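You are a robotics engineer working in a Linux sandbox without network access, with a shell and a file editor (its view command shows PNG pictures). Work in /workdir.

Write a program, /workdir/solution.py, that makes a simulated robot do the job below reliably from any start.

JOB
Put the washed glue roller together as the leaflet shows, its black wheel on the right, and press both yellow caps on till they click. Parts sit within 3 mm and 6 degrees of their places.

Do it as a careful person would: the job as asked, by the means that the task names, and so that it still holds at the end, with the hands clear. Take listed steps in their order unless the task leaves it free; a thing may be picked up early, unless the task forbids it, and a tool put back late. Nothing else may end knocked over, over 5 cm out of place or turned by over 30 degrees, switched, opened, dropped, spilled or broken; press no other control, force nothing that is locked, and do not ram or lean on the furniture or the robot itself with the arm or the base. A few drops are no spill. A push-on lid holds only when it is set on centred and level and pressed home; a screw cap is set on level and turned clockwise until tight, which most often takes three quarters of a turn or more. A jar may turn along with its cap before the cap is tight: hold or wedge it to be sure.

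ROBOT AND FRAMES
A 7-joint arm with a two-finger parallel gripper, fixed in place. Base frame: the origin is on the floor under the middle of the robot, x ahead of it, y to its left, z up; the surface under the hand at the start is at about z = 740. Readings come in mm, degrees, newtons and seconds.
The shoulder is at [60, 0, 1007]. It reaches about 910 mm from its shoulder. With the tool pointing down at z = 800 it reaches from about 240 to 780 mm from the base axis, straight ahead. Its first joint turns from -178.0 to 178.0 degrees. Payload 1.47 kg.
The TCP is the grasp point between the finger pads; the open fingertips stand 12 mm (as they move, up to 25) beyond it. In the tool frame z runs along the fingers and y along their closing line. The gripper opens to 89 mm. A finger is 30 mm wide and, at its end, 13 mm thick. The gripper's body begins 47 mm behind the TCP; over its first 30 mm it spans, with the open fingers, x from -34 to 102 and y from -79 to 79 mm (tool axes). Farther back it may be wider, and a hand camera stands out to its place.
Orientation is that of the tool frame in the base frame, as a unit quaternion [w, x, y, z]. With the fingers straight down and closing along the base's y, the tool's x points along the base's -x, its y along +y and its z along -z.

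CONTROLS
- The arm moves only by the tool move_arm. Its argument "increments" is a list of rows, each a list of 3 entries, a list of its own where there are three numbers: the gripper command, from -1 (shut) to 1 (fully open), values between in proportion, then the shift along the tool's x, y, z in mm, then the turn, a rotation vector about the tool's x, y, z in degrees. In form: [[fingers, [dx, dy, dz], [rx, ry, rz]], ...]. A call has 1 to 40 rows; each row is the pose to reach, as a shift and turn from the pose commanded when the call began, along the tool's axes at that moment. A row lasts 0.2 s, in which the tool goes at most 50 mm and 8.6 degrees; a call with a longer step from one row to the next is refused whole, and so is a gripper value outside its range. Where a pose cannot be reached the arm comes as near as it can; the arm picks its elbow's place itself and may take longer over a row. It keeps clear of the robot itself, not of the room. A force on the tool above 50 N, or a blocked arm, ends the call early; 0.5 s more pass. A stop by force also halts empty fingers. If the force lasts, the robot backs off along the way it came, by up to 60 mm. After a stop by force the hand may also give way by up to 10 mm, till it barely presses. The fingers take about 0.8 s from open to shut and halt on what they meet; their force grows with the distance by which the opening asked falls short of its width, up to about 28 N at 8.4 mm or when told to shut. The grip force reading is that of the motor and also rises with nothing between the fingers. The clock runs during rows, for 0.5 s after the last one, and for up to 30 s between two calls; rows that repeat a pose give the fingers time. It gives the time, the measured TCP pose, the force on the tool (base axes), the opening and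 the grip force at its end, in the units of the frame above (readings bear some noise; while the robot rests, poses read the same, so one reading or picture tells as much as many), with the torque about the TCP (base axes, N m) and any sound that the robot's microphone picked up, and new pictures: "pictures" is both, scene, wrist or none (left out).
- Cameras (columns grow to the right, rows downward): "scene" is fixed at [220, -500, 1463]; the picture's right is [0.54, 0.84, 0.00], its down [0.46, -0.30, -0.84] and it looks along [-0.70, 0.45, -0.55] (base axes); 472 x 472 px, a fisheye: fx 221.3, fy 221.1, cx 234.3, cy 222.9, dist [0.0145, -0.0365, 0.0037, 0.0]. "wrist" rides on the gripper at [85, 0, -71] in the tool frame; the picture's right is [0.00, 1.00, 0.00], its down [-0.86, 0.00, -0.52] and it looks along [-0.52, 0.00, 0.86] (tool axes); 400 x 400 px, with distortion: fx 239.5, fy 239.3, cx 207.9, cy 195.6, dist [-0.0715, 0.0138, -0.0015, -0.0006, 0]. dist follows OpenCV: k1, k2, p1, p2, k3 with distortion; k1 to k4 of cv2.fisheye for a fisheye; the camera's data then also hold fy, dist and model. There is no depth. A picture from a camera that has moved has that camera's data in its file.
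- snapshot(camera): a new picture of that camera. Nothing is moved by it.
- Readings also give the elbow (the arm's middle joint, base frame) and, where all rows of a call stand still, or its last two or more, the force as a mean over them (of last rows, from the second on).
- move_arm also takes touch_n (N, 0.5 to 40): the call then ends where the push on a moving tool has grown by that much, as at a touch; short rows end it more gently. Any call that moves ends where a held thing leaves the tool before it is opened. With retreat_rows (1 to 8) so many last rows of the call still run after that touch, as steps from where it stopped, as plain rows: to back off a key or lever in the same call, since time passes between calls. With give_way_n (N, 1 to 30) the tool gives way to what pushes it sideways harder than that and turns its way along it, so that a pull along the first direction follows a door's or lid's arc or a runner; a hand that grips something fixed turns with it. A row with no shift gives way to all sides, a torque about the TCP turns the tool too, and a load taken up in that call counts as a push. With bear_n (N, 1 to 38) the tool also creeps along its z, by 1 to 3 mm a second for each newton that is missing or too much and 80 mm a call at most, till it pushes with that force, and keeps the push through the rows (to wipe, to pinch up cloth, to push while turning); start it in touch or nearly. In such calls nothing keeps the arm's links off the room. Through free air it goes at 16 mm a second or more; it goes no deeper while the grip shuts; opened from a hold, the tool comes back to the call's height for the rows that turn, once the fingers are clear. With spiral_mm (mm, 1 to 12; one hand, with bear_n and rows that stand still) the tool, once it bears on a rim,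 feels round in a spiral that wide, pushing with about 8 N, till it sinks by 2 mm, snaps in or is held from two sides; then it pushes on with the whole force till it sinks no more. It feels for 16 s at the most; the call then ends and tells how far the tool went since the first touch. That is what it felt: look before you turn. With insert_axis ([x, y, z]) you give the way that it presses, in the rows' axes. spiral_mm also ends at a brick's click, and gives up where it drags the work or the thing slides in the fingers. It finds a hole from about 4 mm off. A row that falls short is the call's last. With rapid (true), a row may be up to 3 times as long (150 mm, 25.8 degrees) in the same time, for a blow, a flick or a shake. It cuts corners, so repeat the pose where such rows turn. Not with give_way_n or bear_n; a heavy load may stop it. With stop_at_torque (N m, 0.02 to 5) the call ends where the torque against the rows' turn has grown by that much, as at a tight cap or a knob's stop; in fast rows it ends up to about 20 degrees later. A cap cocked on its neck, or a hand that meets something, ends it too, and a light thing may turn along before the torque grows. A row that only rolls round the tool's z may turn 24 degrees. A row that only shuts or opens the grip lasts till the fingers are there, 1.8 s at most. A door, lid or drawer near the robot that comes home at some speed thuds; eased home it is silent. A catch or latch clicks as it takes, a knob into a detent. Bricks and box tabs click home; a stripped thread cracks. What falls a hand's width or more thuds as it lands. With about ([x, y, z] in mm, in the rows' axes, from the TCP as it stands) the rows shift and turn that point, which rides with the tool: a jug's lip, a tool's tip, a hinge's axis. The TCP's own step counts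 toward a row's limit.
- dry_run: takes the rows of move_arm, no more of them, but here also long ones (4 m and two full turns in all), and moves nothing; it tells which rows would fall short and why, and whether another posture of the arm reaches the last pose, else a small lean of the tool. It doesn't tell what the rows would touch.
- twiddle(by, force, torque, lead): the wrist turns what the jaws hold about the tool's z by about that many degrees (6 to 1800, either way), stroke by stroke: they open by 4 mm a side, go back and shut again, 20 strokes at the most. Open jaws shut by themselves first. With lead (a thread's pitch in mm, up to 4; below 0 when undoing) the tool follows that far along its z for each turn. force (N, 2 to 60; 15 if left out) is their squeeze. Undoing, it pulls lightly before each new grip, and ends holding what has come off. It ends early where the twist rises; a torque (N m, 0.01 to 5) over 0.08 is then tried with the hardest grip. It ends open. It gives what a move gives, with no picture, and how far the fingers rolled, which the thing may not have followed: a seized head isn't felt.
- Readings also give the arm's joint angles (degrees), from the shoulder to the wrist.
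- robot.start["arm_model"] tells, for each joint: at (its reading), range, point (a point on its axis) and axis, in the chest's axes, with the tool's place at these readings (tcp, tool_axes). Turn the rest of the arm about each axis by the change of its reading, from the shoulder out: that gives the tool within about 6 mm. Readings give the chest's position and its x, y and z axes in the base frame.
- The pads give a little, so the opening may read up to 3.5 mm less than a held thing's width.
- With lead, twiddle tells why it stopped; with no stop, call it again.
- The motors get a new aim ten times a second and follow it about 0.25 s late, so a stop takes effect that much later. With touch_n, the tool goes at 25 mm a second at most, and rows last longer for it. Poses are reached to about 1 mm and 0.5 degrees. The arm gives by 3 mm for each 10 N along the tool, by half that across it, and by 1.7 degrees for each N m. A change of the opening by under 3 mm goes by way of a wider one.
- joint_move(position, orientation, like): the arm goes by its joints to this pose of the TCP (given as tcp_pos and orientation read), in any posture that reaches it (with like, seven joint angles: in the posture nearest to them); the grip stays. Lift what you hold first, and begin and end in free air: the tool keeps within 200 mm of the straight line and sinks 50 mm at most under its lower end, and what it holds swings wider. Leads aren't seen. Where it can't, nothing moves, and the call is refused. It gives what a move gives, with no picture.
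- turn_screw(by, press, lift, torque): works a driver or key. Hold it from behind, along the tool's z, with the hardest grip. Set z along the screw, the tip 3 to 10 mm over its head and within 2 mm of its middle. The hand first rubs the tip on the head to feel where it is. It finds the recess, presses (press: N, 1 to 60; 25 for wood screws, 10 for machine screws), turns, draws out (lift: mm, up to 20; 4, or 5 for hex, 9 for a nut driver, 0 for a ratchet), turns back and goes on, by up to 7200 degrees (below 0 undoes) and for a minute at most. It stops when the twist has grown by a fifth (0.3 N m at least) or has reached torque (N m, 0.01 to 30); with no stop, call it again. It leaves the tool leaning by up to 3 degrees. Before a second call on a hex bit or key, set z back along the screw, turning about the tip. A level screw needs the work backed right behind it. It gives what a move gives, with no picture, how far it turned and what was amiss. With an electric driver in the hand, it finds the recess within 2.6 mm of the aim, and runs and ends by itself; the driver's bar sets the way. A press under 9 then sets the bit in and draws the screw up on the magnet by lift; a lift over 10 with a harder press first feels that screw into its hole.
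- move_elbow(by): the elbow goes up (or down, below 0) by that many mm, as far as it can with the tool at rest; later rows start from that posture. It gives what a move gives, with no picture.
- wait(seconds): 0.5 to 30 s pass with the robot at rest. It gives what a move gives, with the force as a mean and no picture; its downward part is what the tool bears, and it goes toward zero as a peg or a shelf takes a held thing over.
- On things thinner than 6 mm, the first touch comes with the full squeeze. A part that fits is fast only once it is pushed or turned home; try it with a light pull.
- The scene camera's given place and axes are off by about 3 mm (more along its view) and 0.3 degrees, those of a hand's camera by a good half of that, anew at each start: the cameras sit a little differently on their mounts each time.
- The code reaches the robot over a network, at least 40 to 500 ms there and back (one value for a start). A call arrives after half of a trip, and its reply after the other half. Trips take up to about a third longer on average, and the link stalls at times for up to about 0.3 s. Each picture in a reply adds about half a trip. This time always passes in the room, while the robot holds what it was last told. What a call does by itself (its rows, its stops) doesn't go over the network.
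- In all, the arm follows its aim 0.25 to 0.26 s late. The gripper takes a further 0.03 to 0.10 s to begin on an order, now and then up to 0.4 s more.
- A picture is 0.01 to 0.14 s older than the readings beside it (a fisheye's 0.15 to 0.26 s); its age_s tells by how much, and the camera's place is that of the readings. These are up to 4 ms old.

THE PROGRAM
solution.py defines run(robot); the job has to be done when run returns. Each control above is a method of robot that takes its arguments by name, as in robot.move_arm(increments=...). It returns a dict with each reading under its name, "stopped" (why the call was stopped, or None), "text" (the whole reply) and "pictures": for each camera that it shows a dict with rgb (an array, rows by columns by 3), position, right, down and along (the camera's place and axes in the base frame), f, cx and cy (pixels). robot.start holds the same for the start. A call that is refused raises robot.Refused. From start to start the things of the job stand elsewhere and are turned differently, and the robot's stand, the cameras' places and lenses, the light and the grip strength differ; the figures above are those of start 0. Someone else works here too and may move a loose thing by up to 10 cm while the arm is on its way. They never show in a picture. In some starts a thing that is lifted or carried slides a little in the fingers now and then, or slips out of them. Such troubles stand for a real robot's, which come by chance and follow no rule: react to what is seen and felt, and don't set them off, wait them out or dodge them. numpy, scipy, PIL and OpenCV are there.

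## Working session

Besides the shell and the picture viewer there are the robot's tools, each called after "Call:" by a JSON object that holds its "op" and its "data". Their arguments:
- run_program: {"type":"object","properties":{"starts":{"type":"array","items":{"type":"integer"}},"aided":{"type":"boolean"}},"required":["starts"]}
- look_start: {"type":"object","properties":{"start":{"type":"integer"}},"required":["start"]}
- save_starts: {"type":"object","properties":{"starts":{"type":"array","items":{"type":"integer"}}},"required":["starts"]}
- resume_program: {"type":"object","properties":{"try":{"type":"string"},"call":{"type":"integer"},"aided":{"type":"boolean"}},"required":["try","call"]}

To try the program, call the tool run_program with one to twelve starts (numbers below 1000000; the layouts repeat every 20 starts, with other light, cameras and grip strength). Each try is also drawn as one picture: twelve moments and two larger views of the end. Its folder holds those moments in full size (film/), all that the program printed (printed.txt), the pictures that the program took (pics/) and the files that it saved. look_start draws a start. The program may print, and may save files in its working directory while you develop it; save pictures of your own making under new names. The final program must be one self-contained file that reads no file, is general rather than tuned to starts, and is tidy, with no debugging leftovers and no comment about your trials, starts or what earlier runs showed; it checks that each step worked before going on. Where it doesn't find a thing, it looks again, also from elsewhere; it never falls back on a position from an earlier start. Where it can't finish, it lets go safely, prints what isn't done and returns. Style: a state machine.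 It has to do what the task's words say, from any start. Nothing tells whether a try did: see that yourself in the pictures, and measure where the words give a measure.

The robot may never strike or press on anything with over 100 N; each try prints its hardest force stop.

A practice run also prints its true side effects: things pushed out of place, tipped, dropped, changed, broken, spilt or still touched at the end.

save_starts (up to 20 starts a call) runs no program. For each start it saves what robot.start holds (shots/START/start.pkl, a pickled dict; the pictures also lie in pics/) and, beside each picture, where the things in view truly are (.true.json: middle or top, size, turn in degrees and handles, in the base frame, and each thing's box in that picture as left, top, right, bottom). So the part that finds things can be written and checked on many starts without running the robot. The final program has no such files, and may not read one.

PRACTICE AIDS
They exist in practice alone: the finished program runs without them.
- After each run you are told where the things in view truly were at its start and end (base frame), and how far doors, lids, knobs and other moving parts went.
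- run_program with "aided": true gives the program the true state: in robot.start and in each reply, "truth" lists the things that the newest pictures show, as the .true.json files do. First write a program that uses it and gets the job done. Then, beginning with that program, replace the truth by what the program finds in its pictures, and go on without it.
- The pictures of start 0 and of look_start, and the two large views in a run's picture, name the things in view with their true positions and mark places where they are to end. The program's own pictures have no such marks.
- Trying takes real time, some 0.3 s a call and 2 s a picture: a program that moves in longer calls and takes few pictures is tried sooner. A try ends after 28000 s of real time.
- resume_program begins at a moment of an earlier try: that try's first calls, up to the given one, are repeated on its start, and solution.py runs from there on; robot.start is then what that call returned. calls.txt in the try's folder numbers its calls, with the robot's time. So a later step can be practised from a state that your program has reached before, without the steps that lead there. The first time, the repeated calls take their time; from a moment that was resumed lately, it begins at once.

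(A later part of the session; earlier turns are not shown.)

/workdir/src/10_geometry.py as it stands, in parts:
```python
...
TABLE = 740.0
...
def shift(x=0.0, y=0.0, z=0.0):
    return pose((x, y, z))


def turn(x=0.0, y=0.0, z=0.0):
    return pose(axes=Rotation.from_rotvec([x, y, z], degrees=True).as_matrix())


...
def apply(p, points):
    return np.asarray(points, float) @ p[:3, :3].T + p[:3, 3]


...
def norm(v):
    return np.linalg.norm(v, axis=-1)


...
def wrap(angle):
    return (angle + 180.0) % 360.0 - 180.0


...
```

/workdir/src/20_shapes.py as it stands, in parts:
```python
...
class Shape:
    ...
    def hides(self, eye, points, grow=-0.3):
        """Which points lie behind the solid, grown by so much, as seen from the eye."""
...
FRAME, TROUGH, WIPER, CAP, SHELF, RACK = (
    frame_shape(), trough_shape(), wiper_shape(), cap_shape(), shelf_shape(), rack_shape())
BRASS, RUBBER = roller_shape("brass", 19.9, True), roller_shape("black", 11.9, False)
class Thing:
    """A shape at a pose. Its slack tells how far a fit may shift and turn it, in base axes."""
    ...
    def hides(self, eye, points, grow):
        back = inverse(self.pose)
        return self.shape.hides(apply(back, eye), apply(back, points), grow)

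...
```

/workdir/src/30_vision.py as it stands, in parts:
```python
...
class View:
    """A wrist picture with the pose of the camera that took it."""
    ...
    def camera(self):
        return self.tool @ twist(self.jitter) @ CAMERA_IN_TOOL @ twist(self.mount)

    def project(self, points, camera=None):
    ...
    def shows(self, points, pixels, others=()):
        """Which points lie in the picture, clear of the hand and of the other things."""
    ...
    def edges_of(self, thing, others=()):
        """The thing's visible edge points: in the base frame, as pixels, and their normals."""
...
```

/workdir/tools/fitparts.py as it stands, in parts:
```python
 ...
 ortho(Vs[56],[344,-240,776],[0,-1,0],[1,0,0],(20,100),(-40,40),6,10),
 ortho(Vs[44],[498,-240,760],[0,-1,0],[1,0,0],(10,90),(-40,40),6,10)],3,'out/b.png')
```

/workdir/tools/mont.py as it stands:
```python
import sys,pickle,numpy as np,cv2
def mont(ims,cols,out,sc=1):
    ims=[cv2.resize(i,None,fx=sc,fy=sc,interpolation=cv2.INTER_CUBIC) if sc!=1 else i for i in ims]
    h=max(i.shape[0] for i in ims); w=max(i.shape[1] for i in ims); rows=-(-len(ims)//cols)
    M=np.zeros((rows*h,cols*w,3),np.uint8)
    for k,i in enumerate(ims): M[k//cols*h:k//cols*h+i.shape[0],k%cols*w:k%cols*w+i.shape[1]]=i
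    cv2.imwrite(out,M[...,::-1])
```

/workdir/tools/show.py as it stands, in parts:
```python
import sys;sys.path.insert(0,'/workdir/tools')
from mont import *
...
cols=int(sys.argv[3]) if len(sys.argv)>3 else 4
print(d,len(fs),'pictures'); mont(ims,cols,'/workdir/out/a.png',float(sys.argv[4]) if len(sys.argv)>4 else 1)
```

Call:
{"op": "run_program", "data": {"starts": [120,121,122,123,124,125,126,127,128,129], "aided": true}}

```text
start 120: the program ran to its end; ended at 19 s after 15 calls; force stops 0; side effects: none; picture: runs/010_start120/film.png
truly, at the start (base frame, mm): roller frame middle [237.0, 458.0, 793.0], turned -79.0 degrees; glue trough middle [17.0, 522.0, 754.0], turned -16.0 degrees; glue wiper middle [451.0, 324.0, 774.0], turned -45.0 degrees; brass roller middle [348.0, 208.0, 778.0], turned -45.0 degrees; rubber roller middle [399.0, 271.0, 774.0], turned -45.0 degrees; feed shelf middle [104.0, 681.0, 745.0], turned 80.0 degrees; bearing cap middle [209.0, 727.0, 750.0], turned -132.0 degrees; bearing cap middle [219.0, 644.0, 750.0], turned 38.0 degrees; metal spacer middle [651.0, 73.0, 755.0], turned -45.0 degrees; letter o block middle [606.0, 28.0, 757.0], turned -45.0 degrees; roller leaflet middle [485.0, 595.0, 873.0], turned -45.0 degrees; letter w block middle [561.0, -18.0, 757.0], turned -43.0 degrees; letter f block middle [691.0, 33.0, 757.0], turned -44.0 degrees; letter a block middle [646.0, -12.0, 757.0], turned -45.0 degrees; letter e block middle [600.0, -57.0, 757.0], turned -42.0 degrees
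truly, at the end (base frame, mm): roller frame middle [237.0, 458.0, 793.0], turned -79.0 degrees; glue trough middle [17.0, 522.0, 754.0], turned -16.0 degrees; glue wiper middle [451.0, 324.0, 774.0], turned -45.0 degrees; brass roller middle [348.0, 208.0, 778.0], turned -45.0 degrees; rubber roller middle [399.0, 271.0, 774.0], turned -45.0 degrees; feed shelf middle [104.0, 681.0, 745.0], turned 80.0 degrees; bearing cap middle [209.0, 727.0, 750.0], turned -132.0 degrees; bearing cap middle [219.0, 644.0, 750.0], turned 38.0 degrees

start 121: the program ran to its end; ended at 21 s after 15 calls; force stops 0; side effects: none; picture: runs/010_start121/film.png
truly, at the start (base frame, mm): roller frame middle [416.0, 95.0, 793.0], turned -80.0 degrees; glue trough middle [335.0, 295.0, 754.0], turned -117.0 degrees; glue wiper middle [458.0, -143.0, 765.0], turned -79.0 degrees; brass roller middle [344.0, -149.0, 778.0], turned -90.0 degrees; rubber roller middle [424.0, -140.0, 774.0], turned -90.0 degrees; feed shelf middle [433.0, 305.0, 745.0], turned -90.0 degrees; bearing cap middle [492.0, 397.0, 750.0], turned 66.0 degrees; bearing cap middle [517.0, 327.0, 750.0], turned 44.0 degrees; roller leaflet middle [664.0, 199.0, 873.0], turned -93.0 degrees
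truly, at the end (base frame, mm): roller frame middle [416.0, 95.0, 793.0], turned -80.0 degrees; glue trough middle [335.0, 295.0, 754.0], turned -117.0 degrees; glue wiper middle [458.0, -143.0, 765.0], turned -79.0 degrees; brass roller middle [344.0, -149.0, 778.0], turned -90.0 degrees; rubber roller middle [424.0, -140.0, 774.0], turned -90.0 degrees; feed shelf middle [433.0, 305.0, 745.0], turned -90.0 degrees; letter o block middle [398.0, -459.0, 757.0], turned -90.0 degrees; metal spacer middle [462.0, -459.0, 755.0], turned -90.0 degrees; letter w block middle [334.0, -459.0, 757.0], turned -88.0 degrees; letter a block middle [398.0, -515.0, 757.0], turned -90.0 degrees; letter f block middle [462.0, -515.0, 757.0], turned -89.0 degrees; letter e block middle [334.0, -515.0, 757.0], turned -87.0 degrees; letter e block middle [398.0, -571.0, 757.0], turned -88.0 degrees; letter u block middle [462.0, -571.0, 757.0], turned -89.0 degrees; letter e block middle [334.0, -571.0, 757.0], turned -94.0 degrees

start 122: the program ran to its end; ended at 21 s after 15 calls; force stops 0; side effects: none; picture: runs/010_start122/film.png
truly, at the start (base frame, mm): roller frame middle [355.0, 400.0, 793.0], turned 29.0 degrees; glue trough middle [175.0, 481.0, 754.0], turned -72.0 degrees; glue wiper middle [622.0, 286.0, 774.0], turned -53.0 degrees; brass roller middle [525.0, 173.0, 778.0], turned -45.0 degrees; rubber roller middle [575.0, 236.0, 774.0], turned -45.0 degrees; feed shelf middle [339.0, 627.0, 745.0], turned -38.0 degrees; bearing cap middle [267.0, 564.0, 750.0], turned 97.0 degrees; bearing cap middle [230.0, 686.0, 750.0], turned -158.0 degrees
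truly, at the end (base frame, mm): roller frame middle [355.0, 400.0, 793.0], turned 29.0 degrees; glue trough middle [175.0, 481.0, 754.0], turned -72.0 degrees; glue wiper middle [622.0, 286.0, 774.0], turned -53.0 degrees; brass roller middle [525.0, 173.0, 778.0], turned -45.0 degrees; rubber roller middle [575.0, 236.0, 774.0], turned -45.0 degrees; feed shelf middle [339.0, 627.0, 745.0], turned -38.0 degrees; bearing cap middle [267.0, 564.0, 750.0], turned 97.0 degrees; bearing cap middle [230.0, 686.0, 750.0], turned -158.0 degrees

start 123: the program ran to its end; ended at 30 s after 17 calls; force stops 0; side effects: none; picture: runs/010_start123/film.png
truly, at the start (base frame, mm): roller frame middle [357.0, 379.0, 793.0], turned 147.0 degrees; glue trough middle [234.0, 505.0, 754.0], turned -137.0 degrees; glue wiper middle [593.0, 324.0, 774.0], turned -45.0 degrees; brass roller middle [490.0, 208.0, 778.0], turned -45.0 degrees; rubber roller middle [540.0, 271.0, 774.0], turned -45.0 degrees; feed shelf middle [484.0, 478.0, 745.0], turned -39.0 degrees; bearing cap middle [201.0, 598.0, 750.0], turned 2.0 degrees; bearing cap middle [353.0, 550.0, 750.0], turned 27.0 degrees; letter w block middle [702.0, -18.0, 757.0], turned -43.0 degrees; letter o block middle [747.0, 28.0, 757.0], turned -45.0 degrees; metal spacer middle [793.0, 73.0, 755.0], turned -45.0 degrees
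truly, at the end (base frame, mm): roller frame middle [357.0, 379.0, 793.0], turned 147.0 degrees; glue trough middle [234.0, 505.0, 754.0], turned -137.0 degrees; glue wiper middle [593.0, 324.0, 774.0], turned -45.0 degrees; brass roller middle [490.0, 208.0, 778.0], turned -45.0 degrees; rubber roller middle [540.0, 271.0, 774.0], turned -45.0 degrees; feed shelf middle [484.0, 478.0, 745.0], turned -39.0 degrees; bearing cap middle [201.0, 598.0, 750.0], turned 2.0 degrees; bearing cap middle [353.0, 550.0, 750.0], turned 27.0 degrees

start 124: the program ran to its end; ended at 24 s after 17 calls; force stops 0; side effects: none; picture: runs/010_start124/film.png
truly, at the start (base frame, mm): roller frame middle [428.0, 67.0, 793.0], turned -83.0 degrees; glue trough middle [368.0, 325.0, 754.0], turned 163.0 degrees; glue wiper middle [498.0, -190.0, 774.0], turned -90.0 degrees; brass roller middle [344.0, -199.0, 778.0], turned -90.0 degrees; rubber roller middle [424.0, -190.0, 774.0], turned -90.0 degrees; feed shelf middle [512.0, 362.0, 745.0], turned -117.0 degrees; bearing cap middle [473.0, 265.0, 750.0], turned 29.0 degrees; bearing cap middle [539.0, 215.0, 750.0], turned 28.0 degrees; roller leaflet middle [705.0, 17.0, 873.0], turned -96.0 degrees
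truly, at the end (base frame, mm): roller frame middle [428.0, 67.0, 793.0], turned -83.0 degrees; glue trough middle [368.0, 325.0, 754.0], turned 163.0 degrees; glue wiper middle [498.0, -190.0, 774.0], turned -90.0 degrees; brass roller middle [344.0, -199.0, 778.0], turned -90.0 degrees; rubber roller middle [424.0, -190.0, 774.0], turned -90.0 degrees; feed shelf middle [512.0, 362.0, 745.0], turned -117.0 degrees; bearing cap middle [473.0, 265.0, 750.0], turned 29.0 degrees; bearing cap middle [539.0, 215.0, 750.0], turned 28.0 degrees

start 125: the program ran to its end; ended at 24 s after 16 calls; force stops 0; side effects: none; picture: runs/010_start125/film.png
truly, at the start (base frame, mm): roller frame middle [389.0, -26.0, 793.0], turned -97.0 degrees; glue trough middle [336.0, 273.0, 754.0], turned 69.0 degrees; glue wiper middle [498.0, -240.0, 774.0], turned -90.0 degrees; brass roller middle [344.0, -249.0, 778.0], turned -90.0 degrees; rubber roller middle [424.0, -240.0, 774.0], turned -90.0 degrees; feed shelf middle [507.0, 288.0, 745.0], turned -85.0 degrees; bearing cap middle [439.0, 217.0, 750.0], turned -69.0 degrees; bearing cap middle [467.0, 143.0, 750.0], turned -132.0 degrees; roller leaflet middle [686.0, 55.0, 873.0], turned -93.0 degrees
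truly, at the end (base frame, mm): roller frame middle [389.0, -26.0, 793.0], turned -97.0 degrees; glue trough middle [336.0, 273.0, 754.0], turned 69.0 degrees; glue wiper middle [498.0, -240.0, 774.0], turned -90.0 degrees; brass roller middle [344.0, -249.0, 778.0], turned -90.0 degrees; rubber roller middle [424.0, -240.0, 774.0], turned -90.0 degrees; feed shelf middle [507.0, 288.0, 745.0], turned -85.0 degrees; bearing cap middle [439.0, 217.0, 750.0], turned -69.0 degrees

start 126: the program ran to its end; ended at 19 s after 15 calls; force stops 0; side effects: none; picture: runs/010_start126/film.png
truly, at the start (base frame, mm): roller frame middle [522.0, 122.0, 793.0], turned -2.0 degrees; glue trough middle [471.0, 378.0, 754.0], turned -77.0 degrees; glue wiper middle [606.0, -87.0, 774.0], turned -92.0 degrees; brass roller middle [494.0, -99.0, 778.0], turned -90.0 degrees; rubber roller middle [574.0, -90.0, 774.0], turned -90.0 degrees; feed shelf middle [604.0, 416.0, 745.0], turned -102.0 degrees; bearing cap middle [755.0, 433.0, 750.0], turned -49.0 degrees; bearing cap middle [571.0, 254.0, 750.0], turned 128.0 degrees
truly, at the end (base frame, mm): roller frame middle [522.0, 122.0, 793.0], turned -2.0 degrees; glue trough middle [471.0, 378.0, 754.0], turned -77.0 degrees; glue wiper middle [606.0, -87.0, 774.0], turned -92.0 degrees; brass roller middle [494.0, -99.0, 778.0], turned -90.0 degrees; rubber roller middle [574.0, -90.0, 774.0], turned -90.0 degrees; feed shelf middle [604.0, 416.0, 745.0], turned -102.0 degrees; bearing cap middle [571.0, 254.0, 750.0], turned 128.0 degrees; letter w block middle [484.0, -409.0, 757.0], turned -88.0 degrees; letter e block middle [484.0, -465.0, 757.0], turned -87.0 degrees;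 letter o block middle [548.0, -409.0, 757.0], turned -90.0 degrees; letter a block middle [548.0, -465.0, 757.0], turned -90.0 degrees; letter e block middle [484.0, -521.0, 757.0], turned -94.0 degrees; metal spacer middle [612.0, -409.0, 755.0], turned -90.0 degrees; letter e block middle [548.0, -521.0, 757.0], turned -88.0 degrees; letter f block middle [612.0, -465.0, 757.0], turned -89.0 degrees

start 127: the program ran to its end; ended at 23 s after 15 calls; force stops 0; side effects: none; picture: runs/010_start127/film.png
truly, at the start (base frame, mm): roller frame middle [307.0, 409.0, 793.0], turned -31.0 degrees; glue trough middle [85.0, 459.0, 754.0], turned -67.0 degrees; glue wiper middle [522.0, 253.0, 774.0], turned -45.0 degrees; brass roller middle [419.0, 138.0, 778.0], turned -45.0 degrees; rubber roller middle [469.0, 201.0, 774.0], turned -45.0 degrees; feed shelf middle [145.0, 536.0, 745.0], turned -46.0 degrees; bearing cap middle [198.0, 643.0, 750.0], turned 154.0 degrees; bearing cap middle [231.0, 704.0, 750.0], turned -152.0 degrees; roller leaflet middle [534.0, 537.0, 873.0], turned -39.0 degrees
truly, at the end (base frame, mm): roller frame middle [307.0, 409.0, 793.0], turned -31.0 degrees; glue trough middle [85.0, 459.0, 754.0], turned -67.0 degrees; glue wiper middle [522.0, 253.0, 774.0], turned -45.0 degrees; brass roller middle [419.0, 138.0, 778.0], turned -45.0 degrees; rubber roller middle [469.0, 201.0, 774.0], turned -45.0 degrees; feed shelf middle [145.0, 536.0, 745.0], turned -46.0 degrees; bearing cap middle [198.0, 643.0, 750.0], turned 154.0 degrees; bearing cap middle [231.0, 704.0, 750.0], turned -152.0 degrees

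start 128: the program ran to its end; ended at 20 s after 15 calls; force stops 0; side effects: none; picture: runs/010_start128/film.png
truly, at the start (base frame, mm): roller frame middle [278.0, 406.0, 793.0], turned -37.0 degrees; glue trough middle [33.0, 598.0, 754.0], turned 174.0 degrees; glue wiper middle [516.0, 314.0, 774.0], turned -58.0 degrees; brass roller middle [419.0, 208.0, 778.0], turned -45.0 degrees; rubber roller middle [469.0, 271.0, 774.0], turned -45.0 degrees; feed shelf middle [176.0, 533.0, 745.0], turned 34.0 degrees; bearing cap middle [127.0, 711.0, 750.0], turned -9.0 degrees; bearing cap middle [324.0, 629.0, 750.0], turned 56.0 degrees
truly, at the end (base frame, mm): roller frame middle [278.0, 406.0, 793.0], turned -37.0 degrees; glue trough middle [33.0, 598.0, 754.0], turned 174.0 degrees; glue wiper middle [516.0, 314.0, 774.0], turned -58.0 degrees; brass roller middle [419.0, 208.0, 778.0], turned -45.0 degrees; rubber roller middle [469.0, 271.0, 774.0], turned -45.0 degrees; feed shelf middle [176.0, 533.0, 745.0], turned 34.0 degrees; bearing cap middle [127.0, 711.0, 750.0], turned -9.0 degrees; bearing cap middle [324.0, 629.0, 750.0], turned 56.0 degrees

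start 129: the program ran to its end; ended at 24 s after 15 calls; force stops 0; side effects: none; picture: runs/010_start129/film.png
truly, at the start (base frame, mm): roller frame middle [332.0, 447.0, 793.0], turned -17.0 degrees; glue trough middle [16.0, 578.0, 754.0], turned 150.0 degrees; glue wiper middle [522.0, 324.0, 774.0], turned -45.0 degrees; brass roller middle [419.0, 208.0, 778.0], turned -45.0 degrees; rubber roller middle [469.0, 271.0, 774.0], turned -45.0 degrees; feed shelf middle [80.0, 649.0, 745.0], turned 139.0 degrees; bearing cap middle [246.0, 671.0, 750.0], turned -102.0 degrees; bearing cap middle [188.0, 513.0, 750.0], turned 89.0 degrees
truly, at the end (base frame, mm): roller frame middle [332.0, 447.0, 793.0], turned -17.0 degrees; glue trough middle [16.0, 578.0, 754.0], turned 150.0 degrees; glue wiper middle [522.0, 324.0, 774.0], turned -45.0 degrees; brass roller middle [419.0, 208.0, 778.0], turned -45.0 degrees; rubber roller middle [469.0, 271.0, 774.0], turned -45.0 degrees
```

Call:
{"op": "run_program", "data": {"starts": [130,131,132,133,134,135,136,137,138,139], "aided": true}}

```text
start 130: the program ran to its end; ended at 24 s after 15 calls; force stops 0; side effects: none; picture: runs/011_start130/film.png
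truly, at the start (base frame, mm): roller frame middle [285.0, 324.0, 793.0], turned 158.0 degrees; glue trough middle [92.0, 450.0, 754.0], turned 113.0 degrees; glue wiper middle [557.0, 218.0, 774.0], turned -45.0 degrees; brass roller middle [454.0, 102.0, 778.0], turned -45.0 degrees; rubber roller middle [505.0, 165.0, 774.0], turned -45.0 degrees; feed shelf middle [174.0, 556.0, 745.0], turned -161.0 degrees; bearing cap middle [317.0, 711.0, 750.0], turned -81.0 degrees; bearing cap middle [314.0, 504.0, 750.0], turned 27.0 degrees; roller leaflet middle [513.0, 536.0, 873.0], turned -48.0 degrees
truly, at the end (base frame, mm): roller frame middle [285.0, 324.0, 793.0], turned 158.0 degrees; glue trough middle [92.0, 450.0, 754.0], turned 113.0 degrees; glue wiper middle [557.0, 218.0, 774.0], turned -45.0 degrees; brass roller middle [454.0, 102.0, 778.0], turned -45.0 degrees; rubber roller middle [505.0, 165.0, 774.0], turned -45.0 degrees; feed shelf middle [174.0, 556.0, 745.0], turned -161.0 degrees; bearing cap middle [317.0, 711.0, 750.0], turned -81.0 degrees; bearing cap middle [314.0, 504.0, 750.0], turned 27.0 degrees

start 131: the program ran to its end; ended at 23 s after 15 calls; force stops 0; side effects: none; picture: runs/011_start131/film.png
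truly, at the start (base frame, mm): roller frame middle [359.0, 425.0, 793.0], turned 41.0 degrees; glue trough middle [177.0, 544.0, 754.0], turned -61.0 degrees; glue wiper middle [578.0, 308.0, 774.0], turned -48.0 degrees; brass roller middle [490.0, 208.0, 778.0], turned -45.0 degrees; rubber roller middle [540.0, 271.0, 774.0], turned -45.0 degrees; feed shelf middle [238.0, 670.0, 745.0], turned -115.0 degrees; bearing cap middle [384.0, 738.0, 750.0], turned -120.0 degrees; bearing cap middle [315.0, 557.0, 750.0], turned -127.0 degrees
truly, at the end (base frame, mm): roller frame middle [359.0, 425.0, 793.0], turned 41.0 degrees; glue trough middle [177.0, 544.0, 754.0], turned -61.0 degrees; glue wiper middle [578.0, 308.0, 774.0], turned -48.0 degrees; brass roller middle [490.0, 208.0, 778.0], turned -45.0 degrees; rubber roller middle [540.0, 271.0, 774.0], turned -45.0 degrees; feed shelf middle [238.0, 670.0, 745.0], turned -115.0 degrees; bearing cap middle [384.0, 738.0, 750.0], turned -120.0 degrees; bearing cap middle [315.0, 557.0, 750.0], turned -127.0 degrees

start 132: the program ran to its end; ended at 25 s after 16 calls; force stops 0; side effects: none; picture: runs/011_start132/film.png
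truly, at the start (base frame, mm): roller frame middle [437.0, 76.0, 793.0], turned -34.0 degrees; glue trough middle [333.0, 374.0, 754.0], turned -48.0 degrees; glue wiper middle [498.0, -140.0, 774.0], turned -90.0 degrees; brass roller middle [344.0, -149.0, 778.0], turned -90.0 degrees; rubber roller middle [424.0, -140.0, 774.0], turned -90.0 degrees; feed shelf middle [480.0, 369.0, 745.0], turned 75.0 degrees; bearing cap middle [688.0, 288.0, 750.0], turned 104.0 degrees; bearing cap middle [502.0, 240.0, 750.0], turned 176.0 degrees; roller leaflet middle [679.0, -39.0, 873.0], turned -85.0 degrees; metal spacer middle [462.0, -459.0, 755.0], turned -90.0 degrees; letter o block middle [398.0, -459.0, 757.0], turned -90.0 degrees; letter w block middle [334.0, -459.0, 757.0], turned -88.0 degrees
truly, at the end (base frame, mm): roller frame middle [437.0, 76.0, 793.0], turned -34.0 degrees; glue trough middle [333.0, 374.0, 754.0], turned -48.0 degrees; glue wiper middle [498.0, -140.0, 774.0], turned -90.0 degrees; brass roller middle [344.0, -149.0, 778.0], turned -90.0 degrees; rubber roller middle [424.0, -140.0, 774.0], turned -90.0 degrees; feed shelf middle [480.0, 369.0, 745.0], turned 75.0 degrees; bearing cap middle [688.0, 288.0, 750.0], turned 104.0 degrees; bearing cap middle [502.0, 240.0, 750.0], turned 176.0 degrees

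start 133: the program ran to its end; ended at 19 s after 15 calls; force stops 0; side effects: none; picture: runs/011_start133/film.png
truly, at the start (base frame, mm): roller frame middle [367.0, 424.0, 793.0], turned -168.0 degrees; glue trough middle [134.0, 529.0, 754.0], turned 82.0 degrees; glue wiper middle [593.0, 324.0, 774.0], turned -45.0 degrees; brass roller middle [490.0, 208.0, 778.0], turned -45.0 degrees; rubber roller middle [540.0, 271.0, 774.0], turned -45.0 degrees; feed shelf middle [313.0, 684.0, 745.0], turned 32.0 degrees; bearing cap middle [168.0, 692.0, 750.0], turned -99.0 degrees; bearing cap middle [378.0, 639.0, 750.0], turned -137.0 degrees
truly, at the end (base frame, mm): roller frame middle [367.0, 424.0, 793.0], turned -168.0 degrees; glue trough middle [134.0, 529.0, 754.0], turned 82.0 degrees; glue wiper middle [593.0, 324.0, 774.0], turned -45.0 degrees; brass roller middle [490.0, 208.0, 778.0], turned -45.0 degrees; rubber roller middle [540.0, 271.0, 774.0], turned -45.0 degrees; feed shelf middle [313.0, 684.0, 745.0], turned 32.0 degrees; bearing cap middle [168.0, 692.0, 750.0], turned -99.0 degrees; bearing cap middle [378.0, 639.0, 750.0], turned -137.0 degrees

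start 134: the program ran to its end; ended at 23 s after 17 calls; force stops 0; side effects: none; picture: runs/011_start134/film.png
truly, at the start (base frame, mm): roller frame middle [343.0, 376.0, 793.0], turned 146.0 degrees; glue trough middle [274.0, 581.0, 754.0], turned -44.0 degrees; glue wiper middle [593.0, 324.0, 774.0], turned -45.0 degrees; brass roller middle [490.0, 208.0, 778.0], turned -45.0 degrees; rubber roller middle [540.0, 271.0, 774.0], turned -45.0 degrees; feed shelf middle [404.0, 581.0, 745.0], turned -38.0 degrees; bearing cap middle [267.0, 709.0, 750.0], turned 104.0 degrees; bearing cap middle [347.0, 662.0, 750.0], turned -57.0 degrees; letter w block middle [702.0, -18.0, 757.0], turned -43.0 degrees
truly, at the end (base frame, mm): roller frame middle [343.0, 376.0, 793.0], turned 146.0 degrees; glue trough middle [274.0, 581.0, 754.0], turned -44.0 degrees; glue wiper middle [593.0, 324.0, 774.0], turned -45.0 degrees; brass roller middle [490.0, 208.0, 778.0], turned -45.0 degrees; rubber roller middle [540.0, 271.0, 774.0], turned -45.0 degrees; feed shelf middle [404.0, 581.0, 745.0], turned -38.0 degrees; bearing cap middle [267.0, 709.0, 750.0], turned 104.0 degrees; bearing cap middle [347.0, 662.0, 750.0], turned -57.0 degrees

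start 135: the program ran to its end; ended at 22 s after 15 calls; force stops 0; side effects: none; picture: runs/011_start135/film.png
truly, at the start (base frame, mm): roller frame middle [256.0, 442.0, 793.0], turned -49.0 degrees; glue trough middle [42.0, 580.0, 754.0], turned 136.0 degrees; glue wiper middle [522.0, 324.0, 774.0], turned -45.0 degrees; brass roller middle [419.0, 208.0, 778.0], turned -45.0 degrees; rubber roller middle [469.0, 271.0, 774.0], turned -45.0 degrees; feed shelf middle [137.0, 615.0, 745.0], turned -30.0 degrees; bearing cap middle [188.0, 753.0, 750.0], turned -11.0 degrees; bearing cap middle [270.0, 602.0, 750.0], turned -45.0 degrees
truly, at the end (base frame, mm): roller frame middle [256.0, 442.0, 793.0], turned -49.0 degrees; glue trough middle [42.0, 580.0, 754.0], turned 136.0 degrees; glue wiper middle [522.0, 324.0, 774.0], turned -45.0 degrees; brass roller middle [419.0, 208.0, 778.0], turned -45.0 degrees; rubber roller middle [469.0, 271.0, 774.0], turned -45.0 degrees; feed shelf middle [137.0, 615.0, 745.0], turned -30.0 degrees; bearing cap middle [188.0, 753.0, 750.0], turned -11.0 degrees; bearing cap middle [270.0, 602.0, 750.0], turned -45.0 degrees

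start 136: the program ran to its end; ended at 20 s after 15 calls; force stops 0; side effects: none; picture: runs/011_start136/film.png
truly, at the start (base frame, mm): roller frame middle [251.0, 364.0, 793.0], turned 57.0 degrees; glue trough middle [112.0, 511.0, 754.0], turned 173.0 degrees; glue wiper middle [486.0, 288.0, 774.0], turned -45.0 degrees; brass roller middle [384.0, 173.0, 778.0], turned -45.0 degrees; rubber roller middle [434.0, 236.0, 774.0], turned -45.0 degrees; feed shelf middle [12.0, 600.0, 745.0], turned -166.0 degrees; bearing cap middle [223.0, 553.0, 750.0], turned -131.0 degrees; bearing cap middle [278.0, 545.0, 750.0], turned 116.0 degrees; roller leaflet middle [409.0, 680.0, 873.0], turned -63.0 degrees
truly, at the end (base frame, mm): roller frame middle [251.0, 364.0, 793.0], turned 57.0 degrees; glue wiper middle [486.0, 288.0, 774.0], turned -45.0 degrees; brass roller middle [384.0, 173.0, 778.0], turned -45.0 degrees; rubber roller middle [434.0, 236.0, 774.0], turned -45.0 degrees

start 137: the program ran to its end; ended at 18 s after 15 calls; force stops 0; side effects: none; picture: runs/011_start137/film.png
truly, at the start (base frame, mm): roller frame middle [303.0, 412.0, 793.0], turned -6.0 degrees; glue trough middle [148.0, 522.0, 754.0], turned 39.0 degrees; glue wiper middle [522.0, 324.0, 774.0], turned -45.0 degrees; brass roller middle [419.0, 208.0, 778.0], turned -45.0 degrees; rubber roller middle [469.0, 271.0, 774.0], turned -45.0 degrees; feed shelf middle [73.0, 626.0, 745.0], turned -7.0 degrees; bearing cap middle [224.0, 647.0, 750.0], turned -92.0 degrees; bearing cap middle [270.0, 619.0, 750.0], turned 177.0 degrees
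truly, at the end (base frame, mm): roller frame middle [303.0, 412.0, 793.0], turned -6.0 degrees; glue trough middle [148.0, 522.0, 754.0], turned 39.0 degrees; glue wiper middle [522.0, 324.0, 774.0], turned -45.0 degrees; brass roller middle [419.0, 208.0, 778.0], turned -45.0 degrees; rubber roller middle [469.0, 271.0, 774.0], turned -45.0 degrees; feed shelf middle [73.0, 626.0, 745.0], turned -7.0 degrees; bearing cap middle [224.0, 647.0, 750.0], turned -92.0 degrees; bearing cap middle [270.0, 619.0, 750.0], turned 177.0 degrees

start 138: the program ran to its end; ended at 22 s after 16 calls; force stops 0; side effects: none; picture: runs/011_start138/film.png
truly, at the start (base frame, mm): roller frame middle [407.0, 120.0, 793.0], turned -13.0 degrees; glue trough middle [327.0, 352.0, 754.0], turned -65.0 degrees; glue wiper middle [498.0, -90.0, 774.0], turned -90.0 degrees; brass roller middle [344.0, -99.0, 778.0], turned -90.0 degrees; rubber roller middle [424.0, -90.0, 774.0], turned -90.0 degrees; feed shelf middle [470.0, 304.0, 745.0], turned 89.0 degrees; bearing cap middle [459.0, 445.0, 750.0], turned 116.0 degrees; bearing cap middle [533.0, 337.0, 750.0], turned 71.0 degrees
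truly, at the end (base frame, mm): roller frame middle [407.0, 120.0, 793.0], turned -13.0 degrees; glue trough middle [327.0, 352.0, 754.0], turned -65.0 degrees; glue wiper middle [498.0, -90.0, 774.0], turned -90.0 degrees; brass roller middle [344.0, -99.0, 778.0], turned -90.0 degrees; rubber roller middle [424.0, -90.0, 774.0], turned -90.0 degrees; feed shelf middle [470.0, 304.0, 745.0], turned 89.0 degrees; bearing cap middle [459.0, 445.0, 750.0], turned 116.0 degrees; bearing cap middle [533.0, 337.0, 750.0], turned 71.0 degrees

start 139: the program ran to its end; ended at 22 s after 17 calls; force stops 0; side effects: none; picture: runs/011_start139/film.png
truly, at the start (base frame, mm): roller frame middle [258.0, 352.0, 793.0], turned -112.0 degrees; glue trough middle [-13.0, 523.0, 754.0], turned 168.0 degrees; glue wiper middle [473.0, 281.0, 774.0], turned -48.0 degrees; brass roller middle [384.0, 173.0, 778.0], turned -45.0 degrees; rubber roller middle [434.0, 236.0, 774.0], turned -45.0 degrees; feed shelf middle [66.0, 606.0, 745.0], turned -52.0 degrees; bearing cap middle [159.0, 609.0, 750.0], turned -72.0 degrees; bearing cap middle [203.0, 583.0, 750.0], turned 90.0 degrees; letter o block middle [641.0, -8.0, 757.0], turned -45.0 degrees; letter w block middle [596.0, -53.0, 757.0], turned -43.0 degrees; metal spacer middle [687.0, 37.0, 755.0], turned -45.0 degrees; letter a block middle [681.0, -47.0, 757.0], turned -45.0 degrees; letter e block middle [636.0, -93.0, 757.0], turned -42.0 degrees; letter f block middle [726.0, -2.0, 757.0], turned -44.0 degrees
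truly, at the end (base frame, mm): roller frame middle [258.0, 352.0, 793.0], turned -112.0 degrees; glue trough middle [-13.0, 523.0, 754.0], turned 168.0 degrees; glue wiper middle [473.0, 281.0, 774.0], turned -48.0 degrees; brass roller middle [384.0, 173.0, 778.0], turned -45.0 degrees; rubber roller middle [434.0, 236.0, 774.0], turned -45.0 degrees; feed shelf middle [66.0, 606.0, 745.0], turned -52.0 degrees; bearing cap middle [159.0, 609.0, 750.0], turned -72.0 degrees; bearing cap middle [203.0, 583.0, 750.0], turned 90.0 degrees
```

```bash
cd /workdir && cat > tools/off.py <<'EOF'
# offline loader: exec src + dev
import glob,sys,pickle,time
sys.path.insert(0,'/workdir/tools')
for f in sorted(glob.glob('/workdir/src/[1-8]*.py')): exec(compile(open(f).read(),f,'exec'))
np.set_printoptions(precision=2,suppress=True,linewidth=170)
from mont import mont
SHAPES={'roller frame':(FRAME,shift(0,14,-53)),'glue trough':(TROUGH,shift()),'glue wiper':(WIPER,shift()),'brass roller':(BRASS,shift(x=-9)),'rubber roller':(RUBBER,shift()),'feed shelf':(SHELF,shift()),'bearing cap':(CAP,shift())}
def load(tag):
    L=pickle.load(open(glob.glob(f'/workdir/runs/*{tag}/log.pkl')[-1],'rb')); m=np.zeros(6)
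    return [View(l['pic'],l['tcp'],l['opening'],m) for l in L],L
def alltruth(L):
    out={}
    for l in L:
        for t in l.get('truth') or []:
            k=[k for k in out if k[0]==t['name'] and norm(np.array(k[1])-t['centre'])<5]
            if not k: out[(t['name'],tuple(t['centre']))]=t
    return list(out.values())
def truths(tr,name):
    return [Thing(SHAPES[name][0],shift(*t['centre'])@turn(z=t['yaw'])@SHAPES[name][1]) for t in tr if t['name']==name]
def draw(v,things,sc=2,others=(),col=(0,255,0)):
    im=cv2.resize(v.data['rgb'],None,fx=sc,fy=sc,interpolation=cv2.INTER_CUBIC)
    for t in things:
        _,px,_=v.edges_of(t,[o for o in (*things,*others) if o is not t])
        for p in np.round((px+.5)*sc-.5).astype(int): im[p[1],p[0]]=col
    return im[:int(355*sc)]
EOF
cat > tools/ortho0.py <<'EOF'
exec(open('/workdir/tools/off.py').read())
ims=[]
xs,ys=np.arange(1000,-200,-3.),np.arange(950,-500,-3.)
G=np.stack(np.meshgrid(xs,ys,[TABLE],indexing='ij'),-1).reshape(-1,3)
for s in range(120,140):
    V,L=load(f'start{s}'); best=np.full(len(G),1e9); out=np.zeros((len(G),3))
    for v in V:
        px=v.project(G); ok=v.shows(G,px); d=norm(px-(208,196))+1e9*~ok
        c=cv2.remap(v.smooth,px.reshape(len(xs),len(ys),2).astype(np.float32),None,cv2.INTER_LINEAR).reshape(-1,3)
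        k=d<best; out[k]=c[k]; best[k]=d[k]
    im=out.reshape(len(xs),len(ys),3).astype(np.uint8).copy(); cv2.putText(im,str(s),(3,14),0,.5,(255,255,0)); ims.append(im)
    print(s,[(t['centre'][:2],t['yaw']) for t in alltruth(L) if 'leaflet' in t['name']])
mont(ims[:12],4,'out/a.png'); mont(ims[12:],4,'out/b.png')
EOF
python3 tools/ortho0.py
```

```text
120 [([485.0, 595.0], -45.0)]
121 [([664.0, 199.0], -93.0)]
122 []
123 []
124 [([705.0, 17.0], -96.0)]
125 [([686.0, 55.0], -93.0)]
126 [([858.0, 89.0], -84.0)]
127 [([534.0, 537.0], -39.0)]
128 [([590.0, 526.0], -28.0)]
129 [([571.0, 602.0], -49.0)]
130 [([513.0, 536.0], -48.0)]
131 [([607.0, 590.0], -40.0)]
132 [([679.0, -39.0], -85.0)]
133 []
134 []
135 [([578.0, 546.0], -33.0)]
136 [([409.0, 680.0], -63.0)]
137 [([525.0, 593.0], -46.0)]
138 [([717.0, 208.0], -102.0)]
139 [([458.0, 608.0], -38.0)]
```

View /workdir/out/a.png

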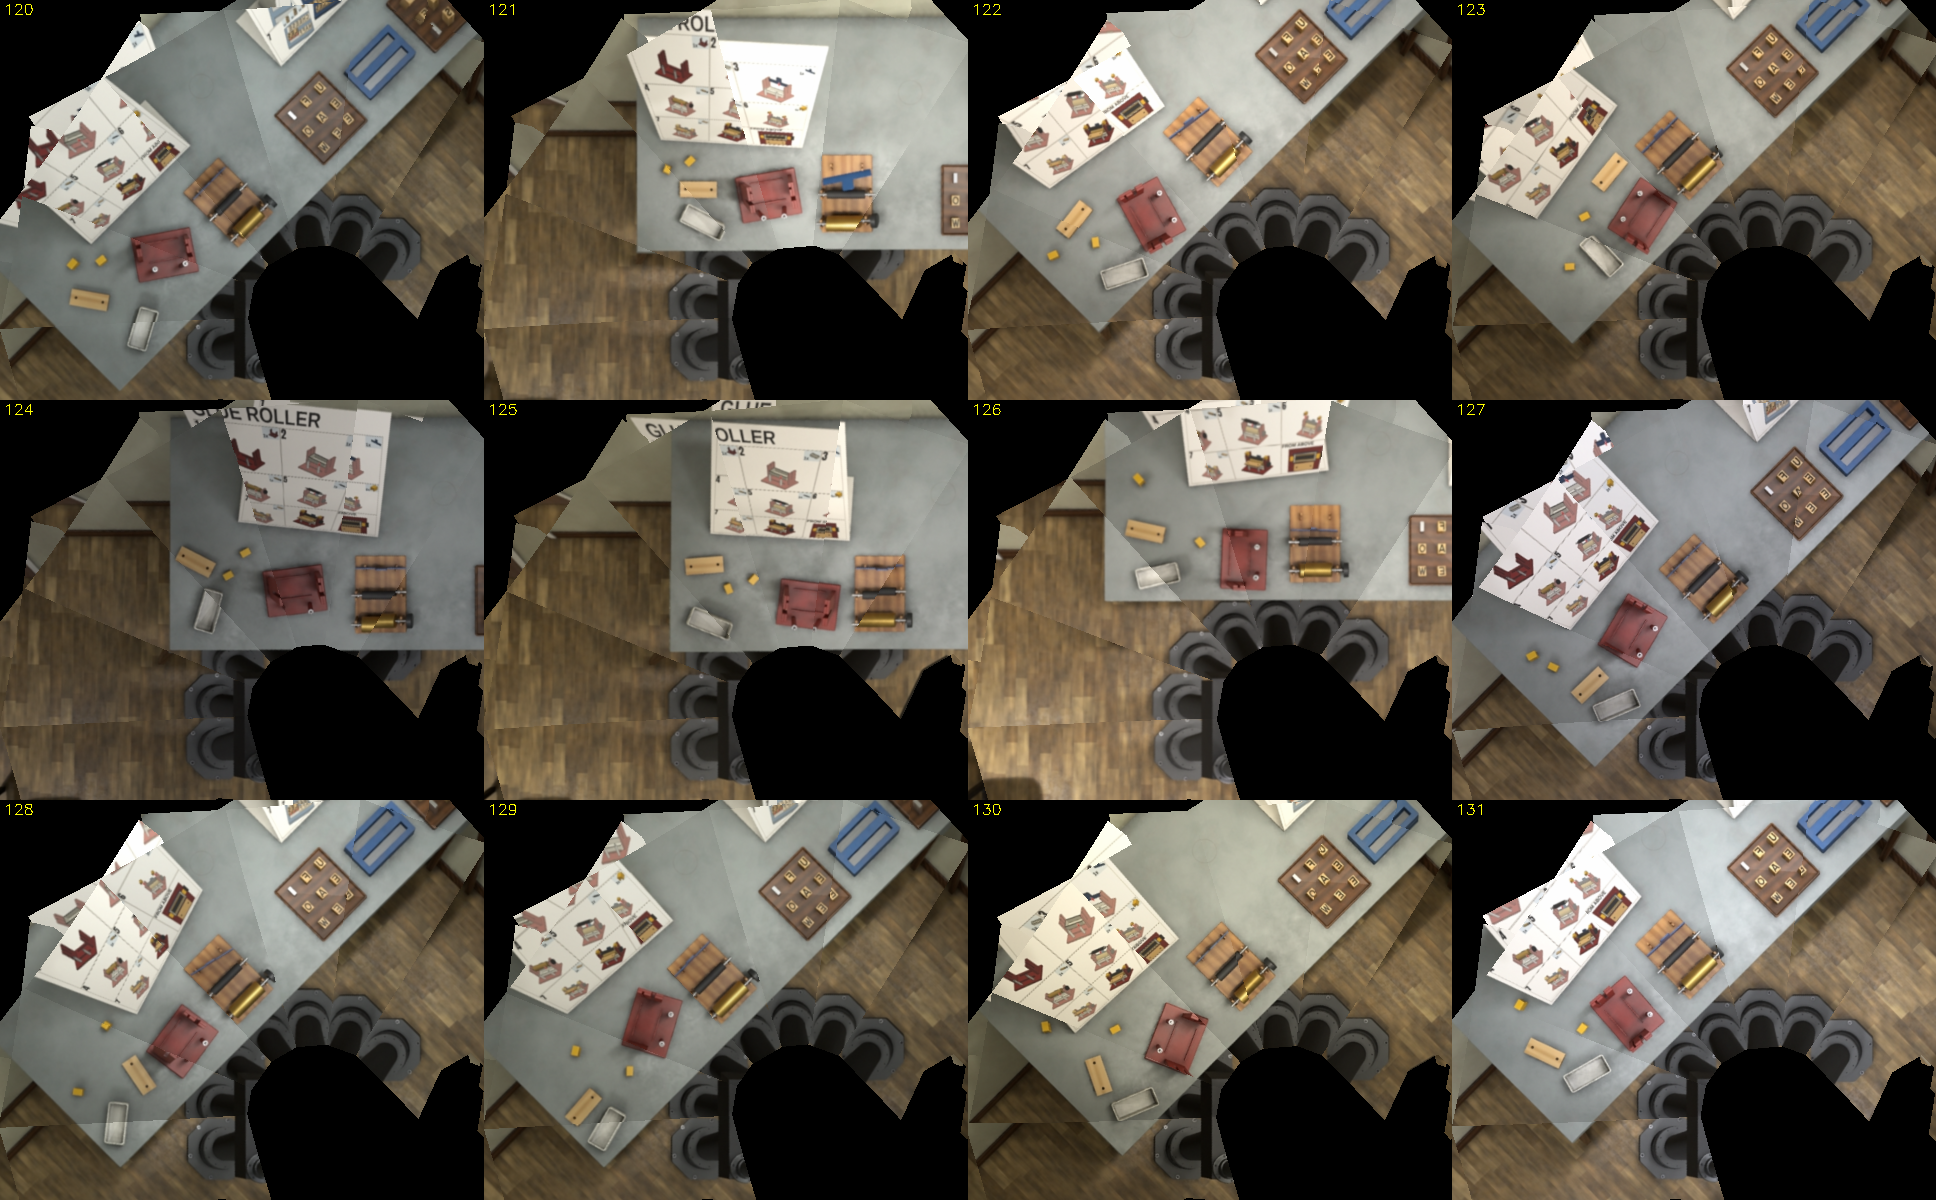

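View /workdir/out/b.png

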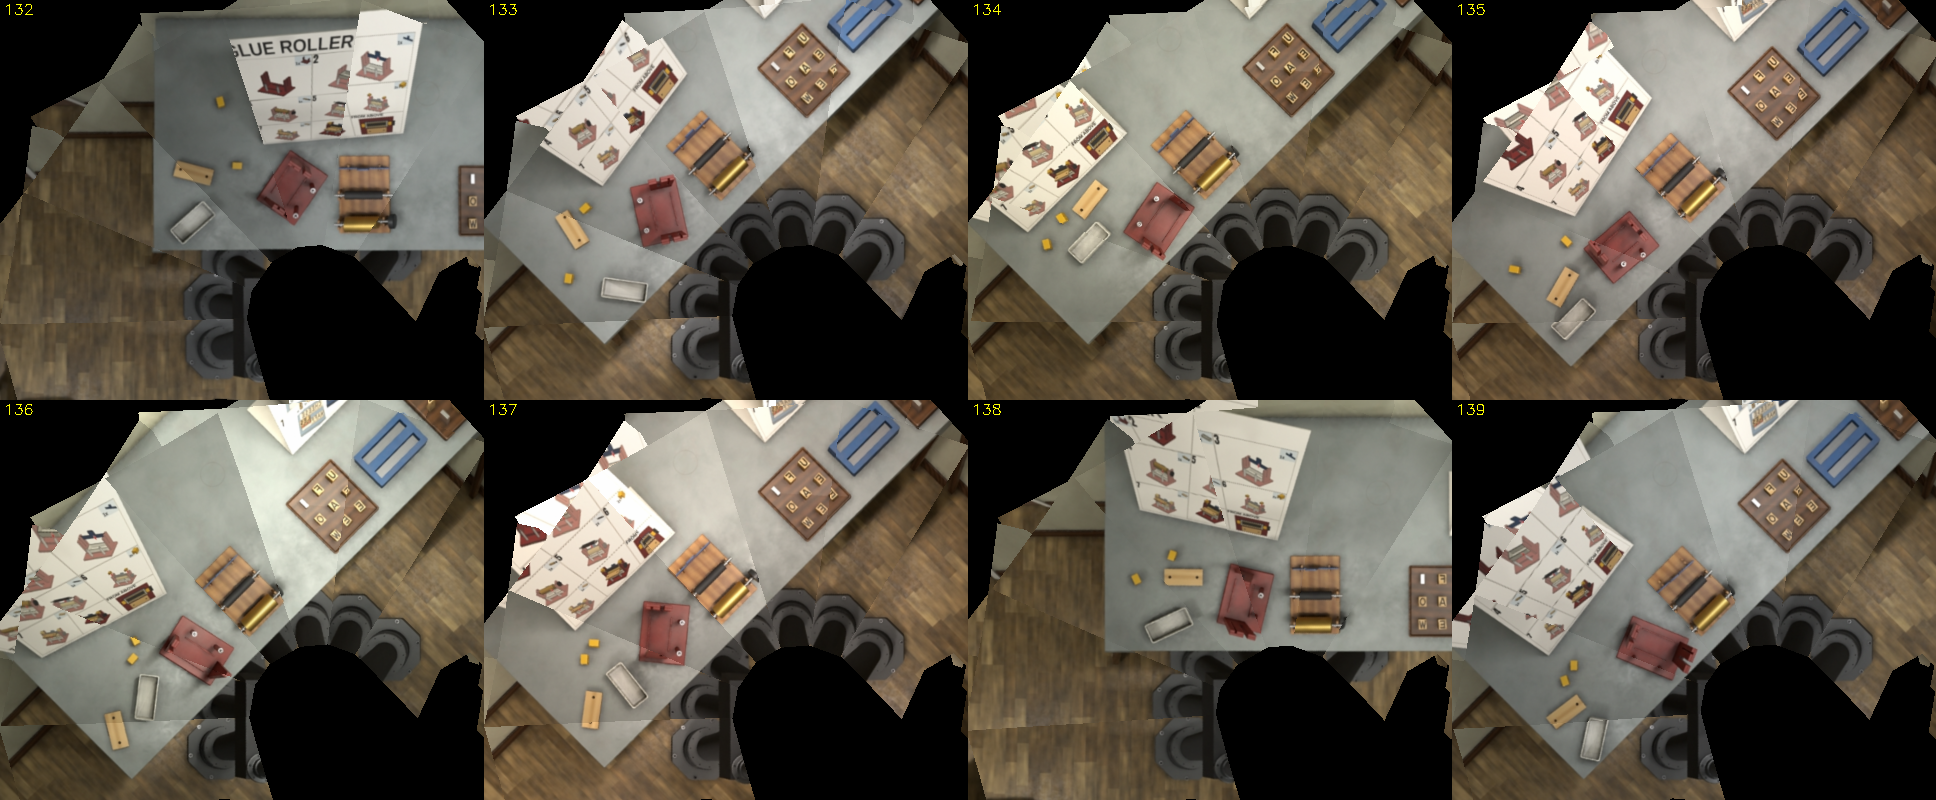

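```bash
cd /workdir && cat > tools/col0.py <<'EOF'
exec(open('/workdir/tools/off.py').read())
from collections import defaultdict
S=defaultdict(list)
for s in range(120,140):
    V,L=load(f'start{s}'); tr=alltruth(L)
    th=[t for n in SHAPES for t in truths(tr,n)]
    r,=truths(tr,'rubber roller'); rack=Thing(RACK,shift(z=-34)@r.pose); th.append(rack)
    gs=[]
    for v in V:
        im=v.smooth[:345].reshape(-1,3); sat=np.ptp(im,axis=1)/(im.max(1)+1)
        k=(sat<.2)&(im.max(1)>60)&(im.max(1)<245); g=np.median(im[k]/im[k].mean(1,keepdims=True),0); gs.append(np.r_[g[[0,2]]/g[1],np.median(im[k].mean(1)),k.mean()])
        for t in th:
            P=apply(t.pose,t.shape.patches); px=v.project(P); ok=v.shows(P,px,[o for o in th if o is not t])&~t.hides(v.camera[:3,3],P,-.3)
            if ok.sum()<3: continue
            c=v.smooth[np.round(px[ok,1]).astype(int),np.round(px[ok,0]).astype(int)]/g
            S[t.shape.colour+('R' if t is rack else '')].append(np.c_[c,np.full(len(c),gs[-1][2])])
    if s%3==0: print(s,np.round(np.array(gs).T,2).tolist())
for k,v in S.items():
    c=np.vstack(v); hsv=cv2.cvtColor((c[None,:,:3]/255).astype(np.float32),cv2.COLOR_RGB2HSV)[0]; h=wrap(hsv[:,0])
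    q=[2,10,50,90,98]
    print(k,len(c),'h',np.percentile(h,q).round(),'s',np.percentile(hsv[:,1],q),'v/table',np.percentile(hsv[:,2]*255/c[:,3],q))
EOF
python3 tools/col0.py
```

```text
120 [[0.95, 0.96, 0.96, 0.95, 0.95, 0.95, 0.98], [0.96, 0.96, 0.97, 0.97, 0.98, 0.98, 0.93], [108.27, 119.41, 142.29, 132.67, 143.97, 139.39, 95.03], [0.33, 0.52, 0.7, 0.68, 0.61, 0.43, 0.24]]
123 [[1.0, 1.0, 1.0, 1.0, 1.0, 1.0, 1.0], [0.94, 0.94, 0.94, 0.93, 0.93, 0.93, 0.92], [139.41, 161.07, 158.17, 150.19, 143.23, 133.32, 112.63], [0.12, 0.25, 0.46, 0.59, 0.55, 0.37, 0.17]]
126 [[1.03, 1.01, 1.0, 1.0, 1.0, 1.0, 1.0], [0.95, 0.95, 0.94, 0.94, 0.94, 0.95, 0.95], [100.53, 157.16, 157.8, 136.56, 155.29, 158.7, 174.18], [0.08, 0.11, 0.26, 0.41, 0.63, 0.58, 0.45]]
129 [[0.97, 0.98, 0.98, 0.98, 0.97, 0.97, 0.97], [0.94, 0.94, 0.94, 0.94, 0.95, 0.95, 0.95], [118.62, 121.02, 136.05, 146.59, 149.05, 163.21, 123.93], [0.22, 0.44, 0.65, 0.63, 0.53, 0.29, 0.13]]
132 [[0.96, 0.98, 0.98, 0.97, 0.96, 0.96, 0.98], [0.97, 0.96, 0.96, 0.96, 0.97, 0.96, 0.98], [133.92, 146.86, 121.12, 94.93, 101.92, 92.67, 79.28], [0.62, 0.73, 0.76, 0.59, 0.39, 0.18, 0.05]]
135 [[1.02, 1.02, 1.02, 1.02, 1.01, 1.01, 1.01], [0.94, 0.94, 0.94, 0.95, 0.95, 0.95, 0.95], [127.02, 128.1, 140.64, 168.66, 162.48, 158.58, 132.12], [0.2, 0.43, 0.52, 0.49, 0.51, 0.28, 0.12]]
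138 [[0.98, 0.98, 0.99, 0.99, 0.98, 0.98, 0.99], [0.94, 0.93, 0.93, 0.93, 0.93, 0.93, 0.93], [149.23, 134.09, 137.14, 138.27, 112.78, 107.27, 91.7], [0.62, 0.73, 0.74, 0.56, 0.35, 0.14, 0.05]]
red 2286 h [-3. -0.  3.  6.  7.] s [0.29 0.34 0.48 0.67 0.73] v/table [0.42 0.53 0.79 1.09 1.23]
grey 1596 h [-1. 14. 25. 34. 40.] s [0.02 0.03 0.06 0.09 0.11] v/table [0.67 0.84 1.14 1.44 1.57]
wood 1153 h [31. 32. 33. 34. 35.] s [0.32 0.37 0.43 0.48 0.5 ] v/table [0.94 1.05 1.38 1.61 1.73]
yellow 3186 h [37. 39. 41. 43. 44.] s [0.14 0.33 0.63 0.77 0.81] v/table [0.6  0.72 1.1  1.58 1.73]
blue 1939 h [-138. -131.  -84.   15.   23.] s [0.09 0.11 0.18 0.35 0.45] v/table [0.41 0.51 0.68 0.88 1.03]
woodR 1205 h [20. 22. 26. 28. 29.] s [0.35 0.37 0.45 0.54 0.58] v/table [0.82 0.92 1.08 1.29 1.46]
brass 1703 h [25. 28. 35. 41. 49.] s [0.22 0.41 0.6  0.71 0.75] v/table [0.49 0.58 0.76 1.33 1.57]
black 2068 h [-64. -39.  19.  26.  27.] s [0.03 0.04 0.21 0.41 0.47] v/table [0.24 0.29 0.44 0.82 1.08]
```

```bash
cd /workdir && cat > tools/t1.py <<'EOF'
exec(open('/workdir/tools/off.py').read())
ims=[]
for s,k in ((125,1),(125,2),(126,2),(132,2)):
    V,L=load(f'start{s}'); tr=alltruth(L)
    r,=truths(tr,'rubber roller'); rack=Thing(RACK,shift(z=-34)@r.pose)
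    v=V[k]; im=draw(v,[rack],2)
    t,=[t for t in tr if 'roller leaflet' in t['name']]; P=shift(*t['centre'][:2],740)@turn(z=t['yaw'])
    for p in [(x,y,z) for x in np.arange(-210,211,10) for y,z in ((-96,0),)]+[(x,-96+h*.5,h*.866) for x in(-210,210) for h in range(0,307,6)]+[(x,96,0) for x in (-210,210)]:
        q=(v.project(apply(P,p))*2+.5).astype(int); cv2.circle(im,tuple(q.tolist()),1,(255,0,0),-1)
    ims.append(im)
mont(ims,2,'out/a.png')
EOF
python3 tools/t1.py
```

```text
(no output)
```

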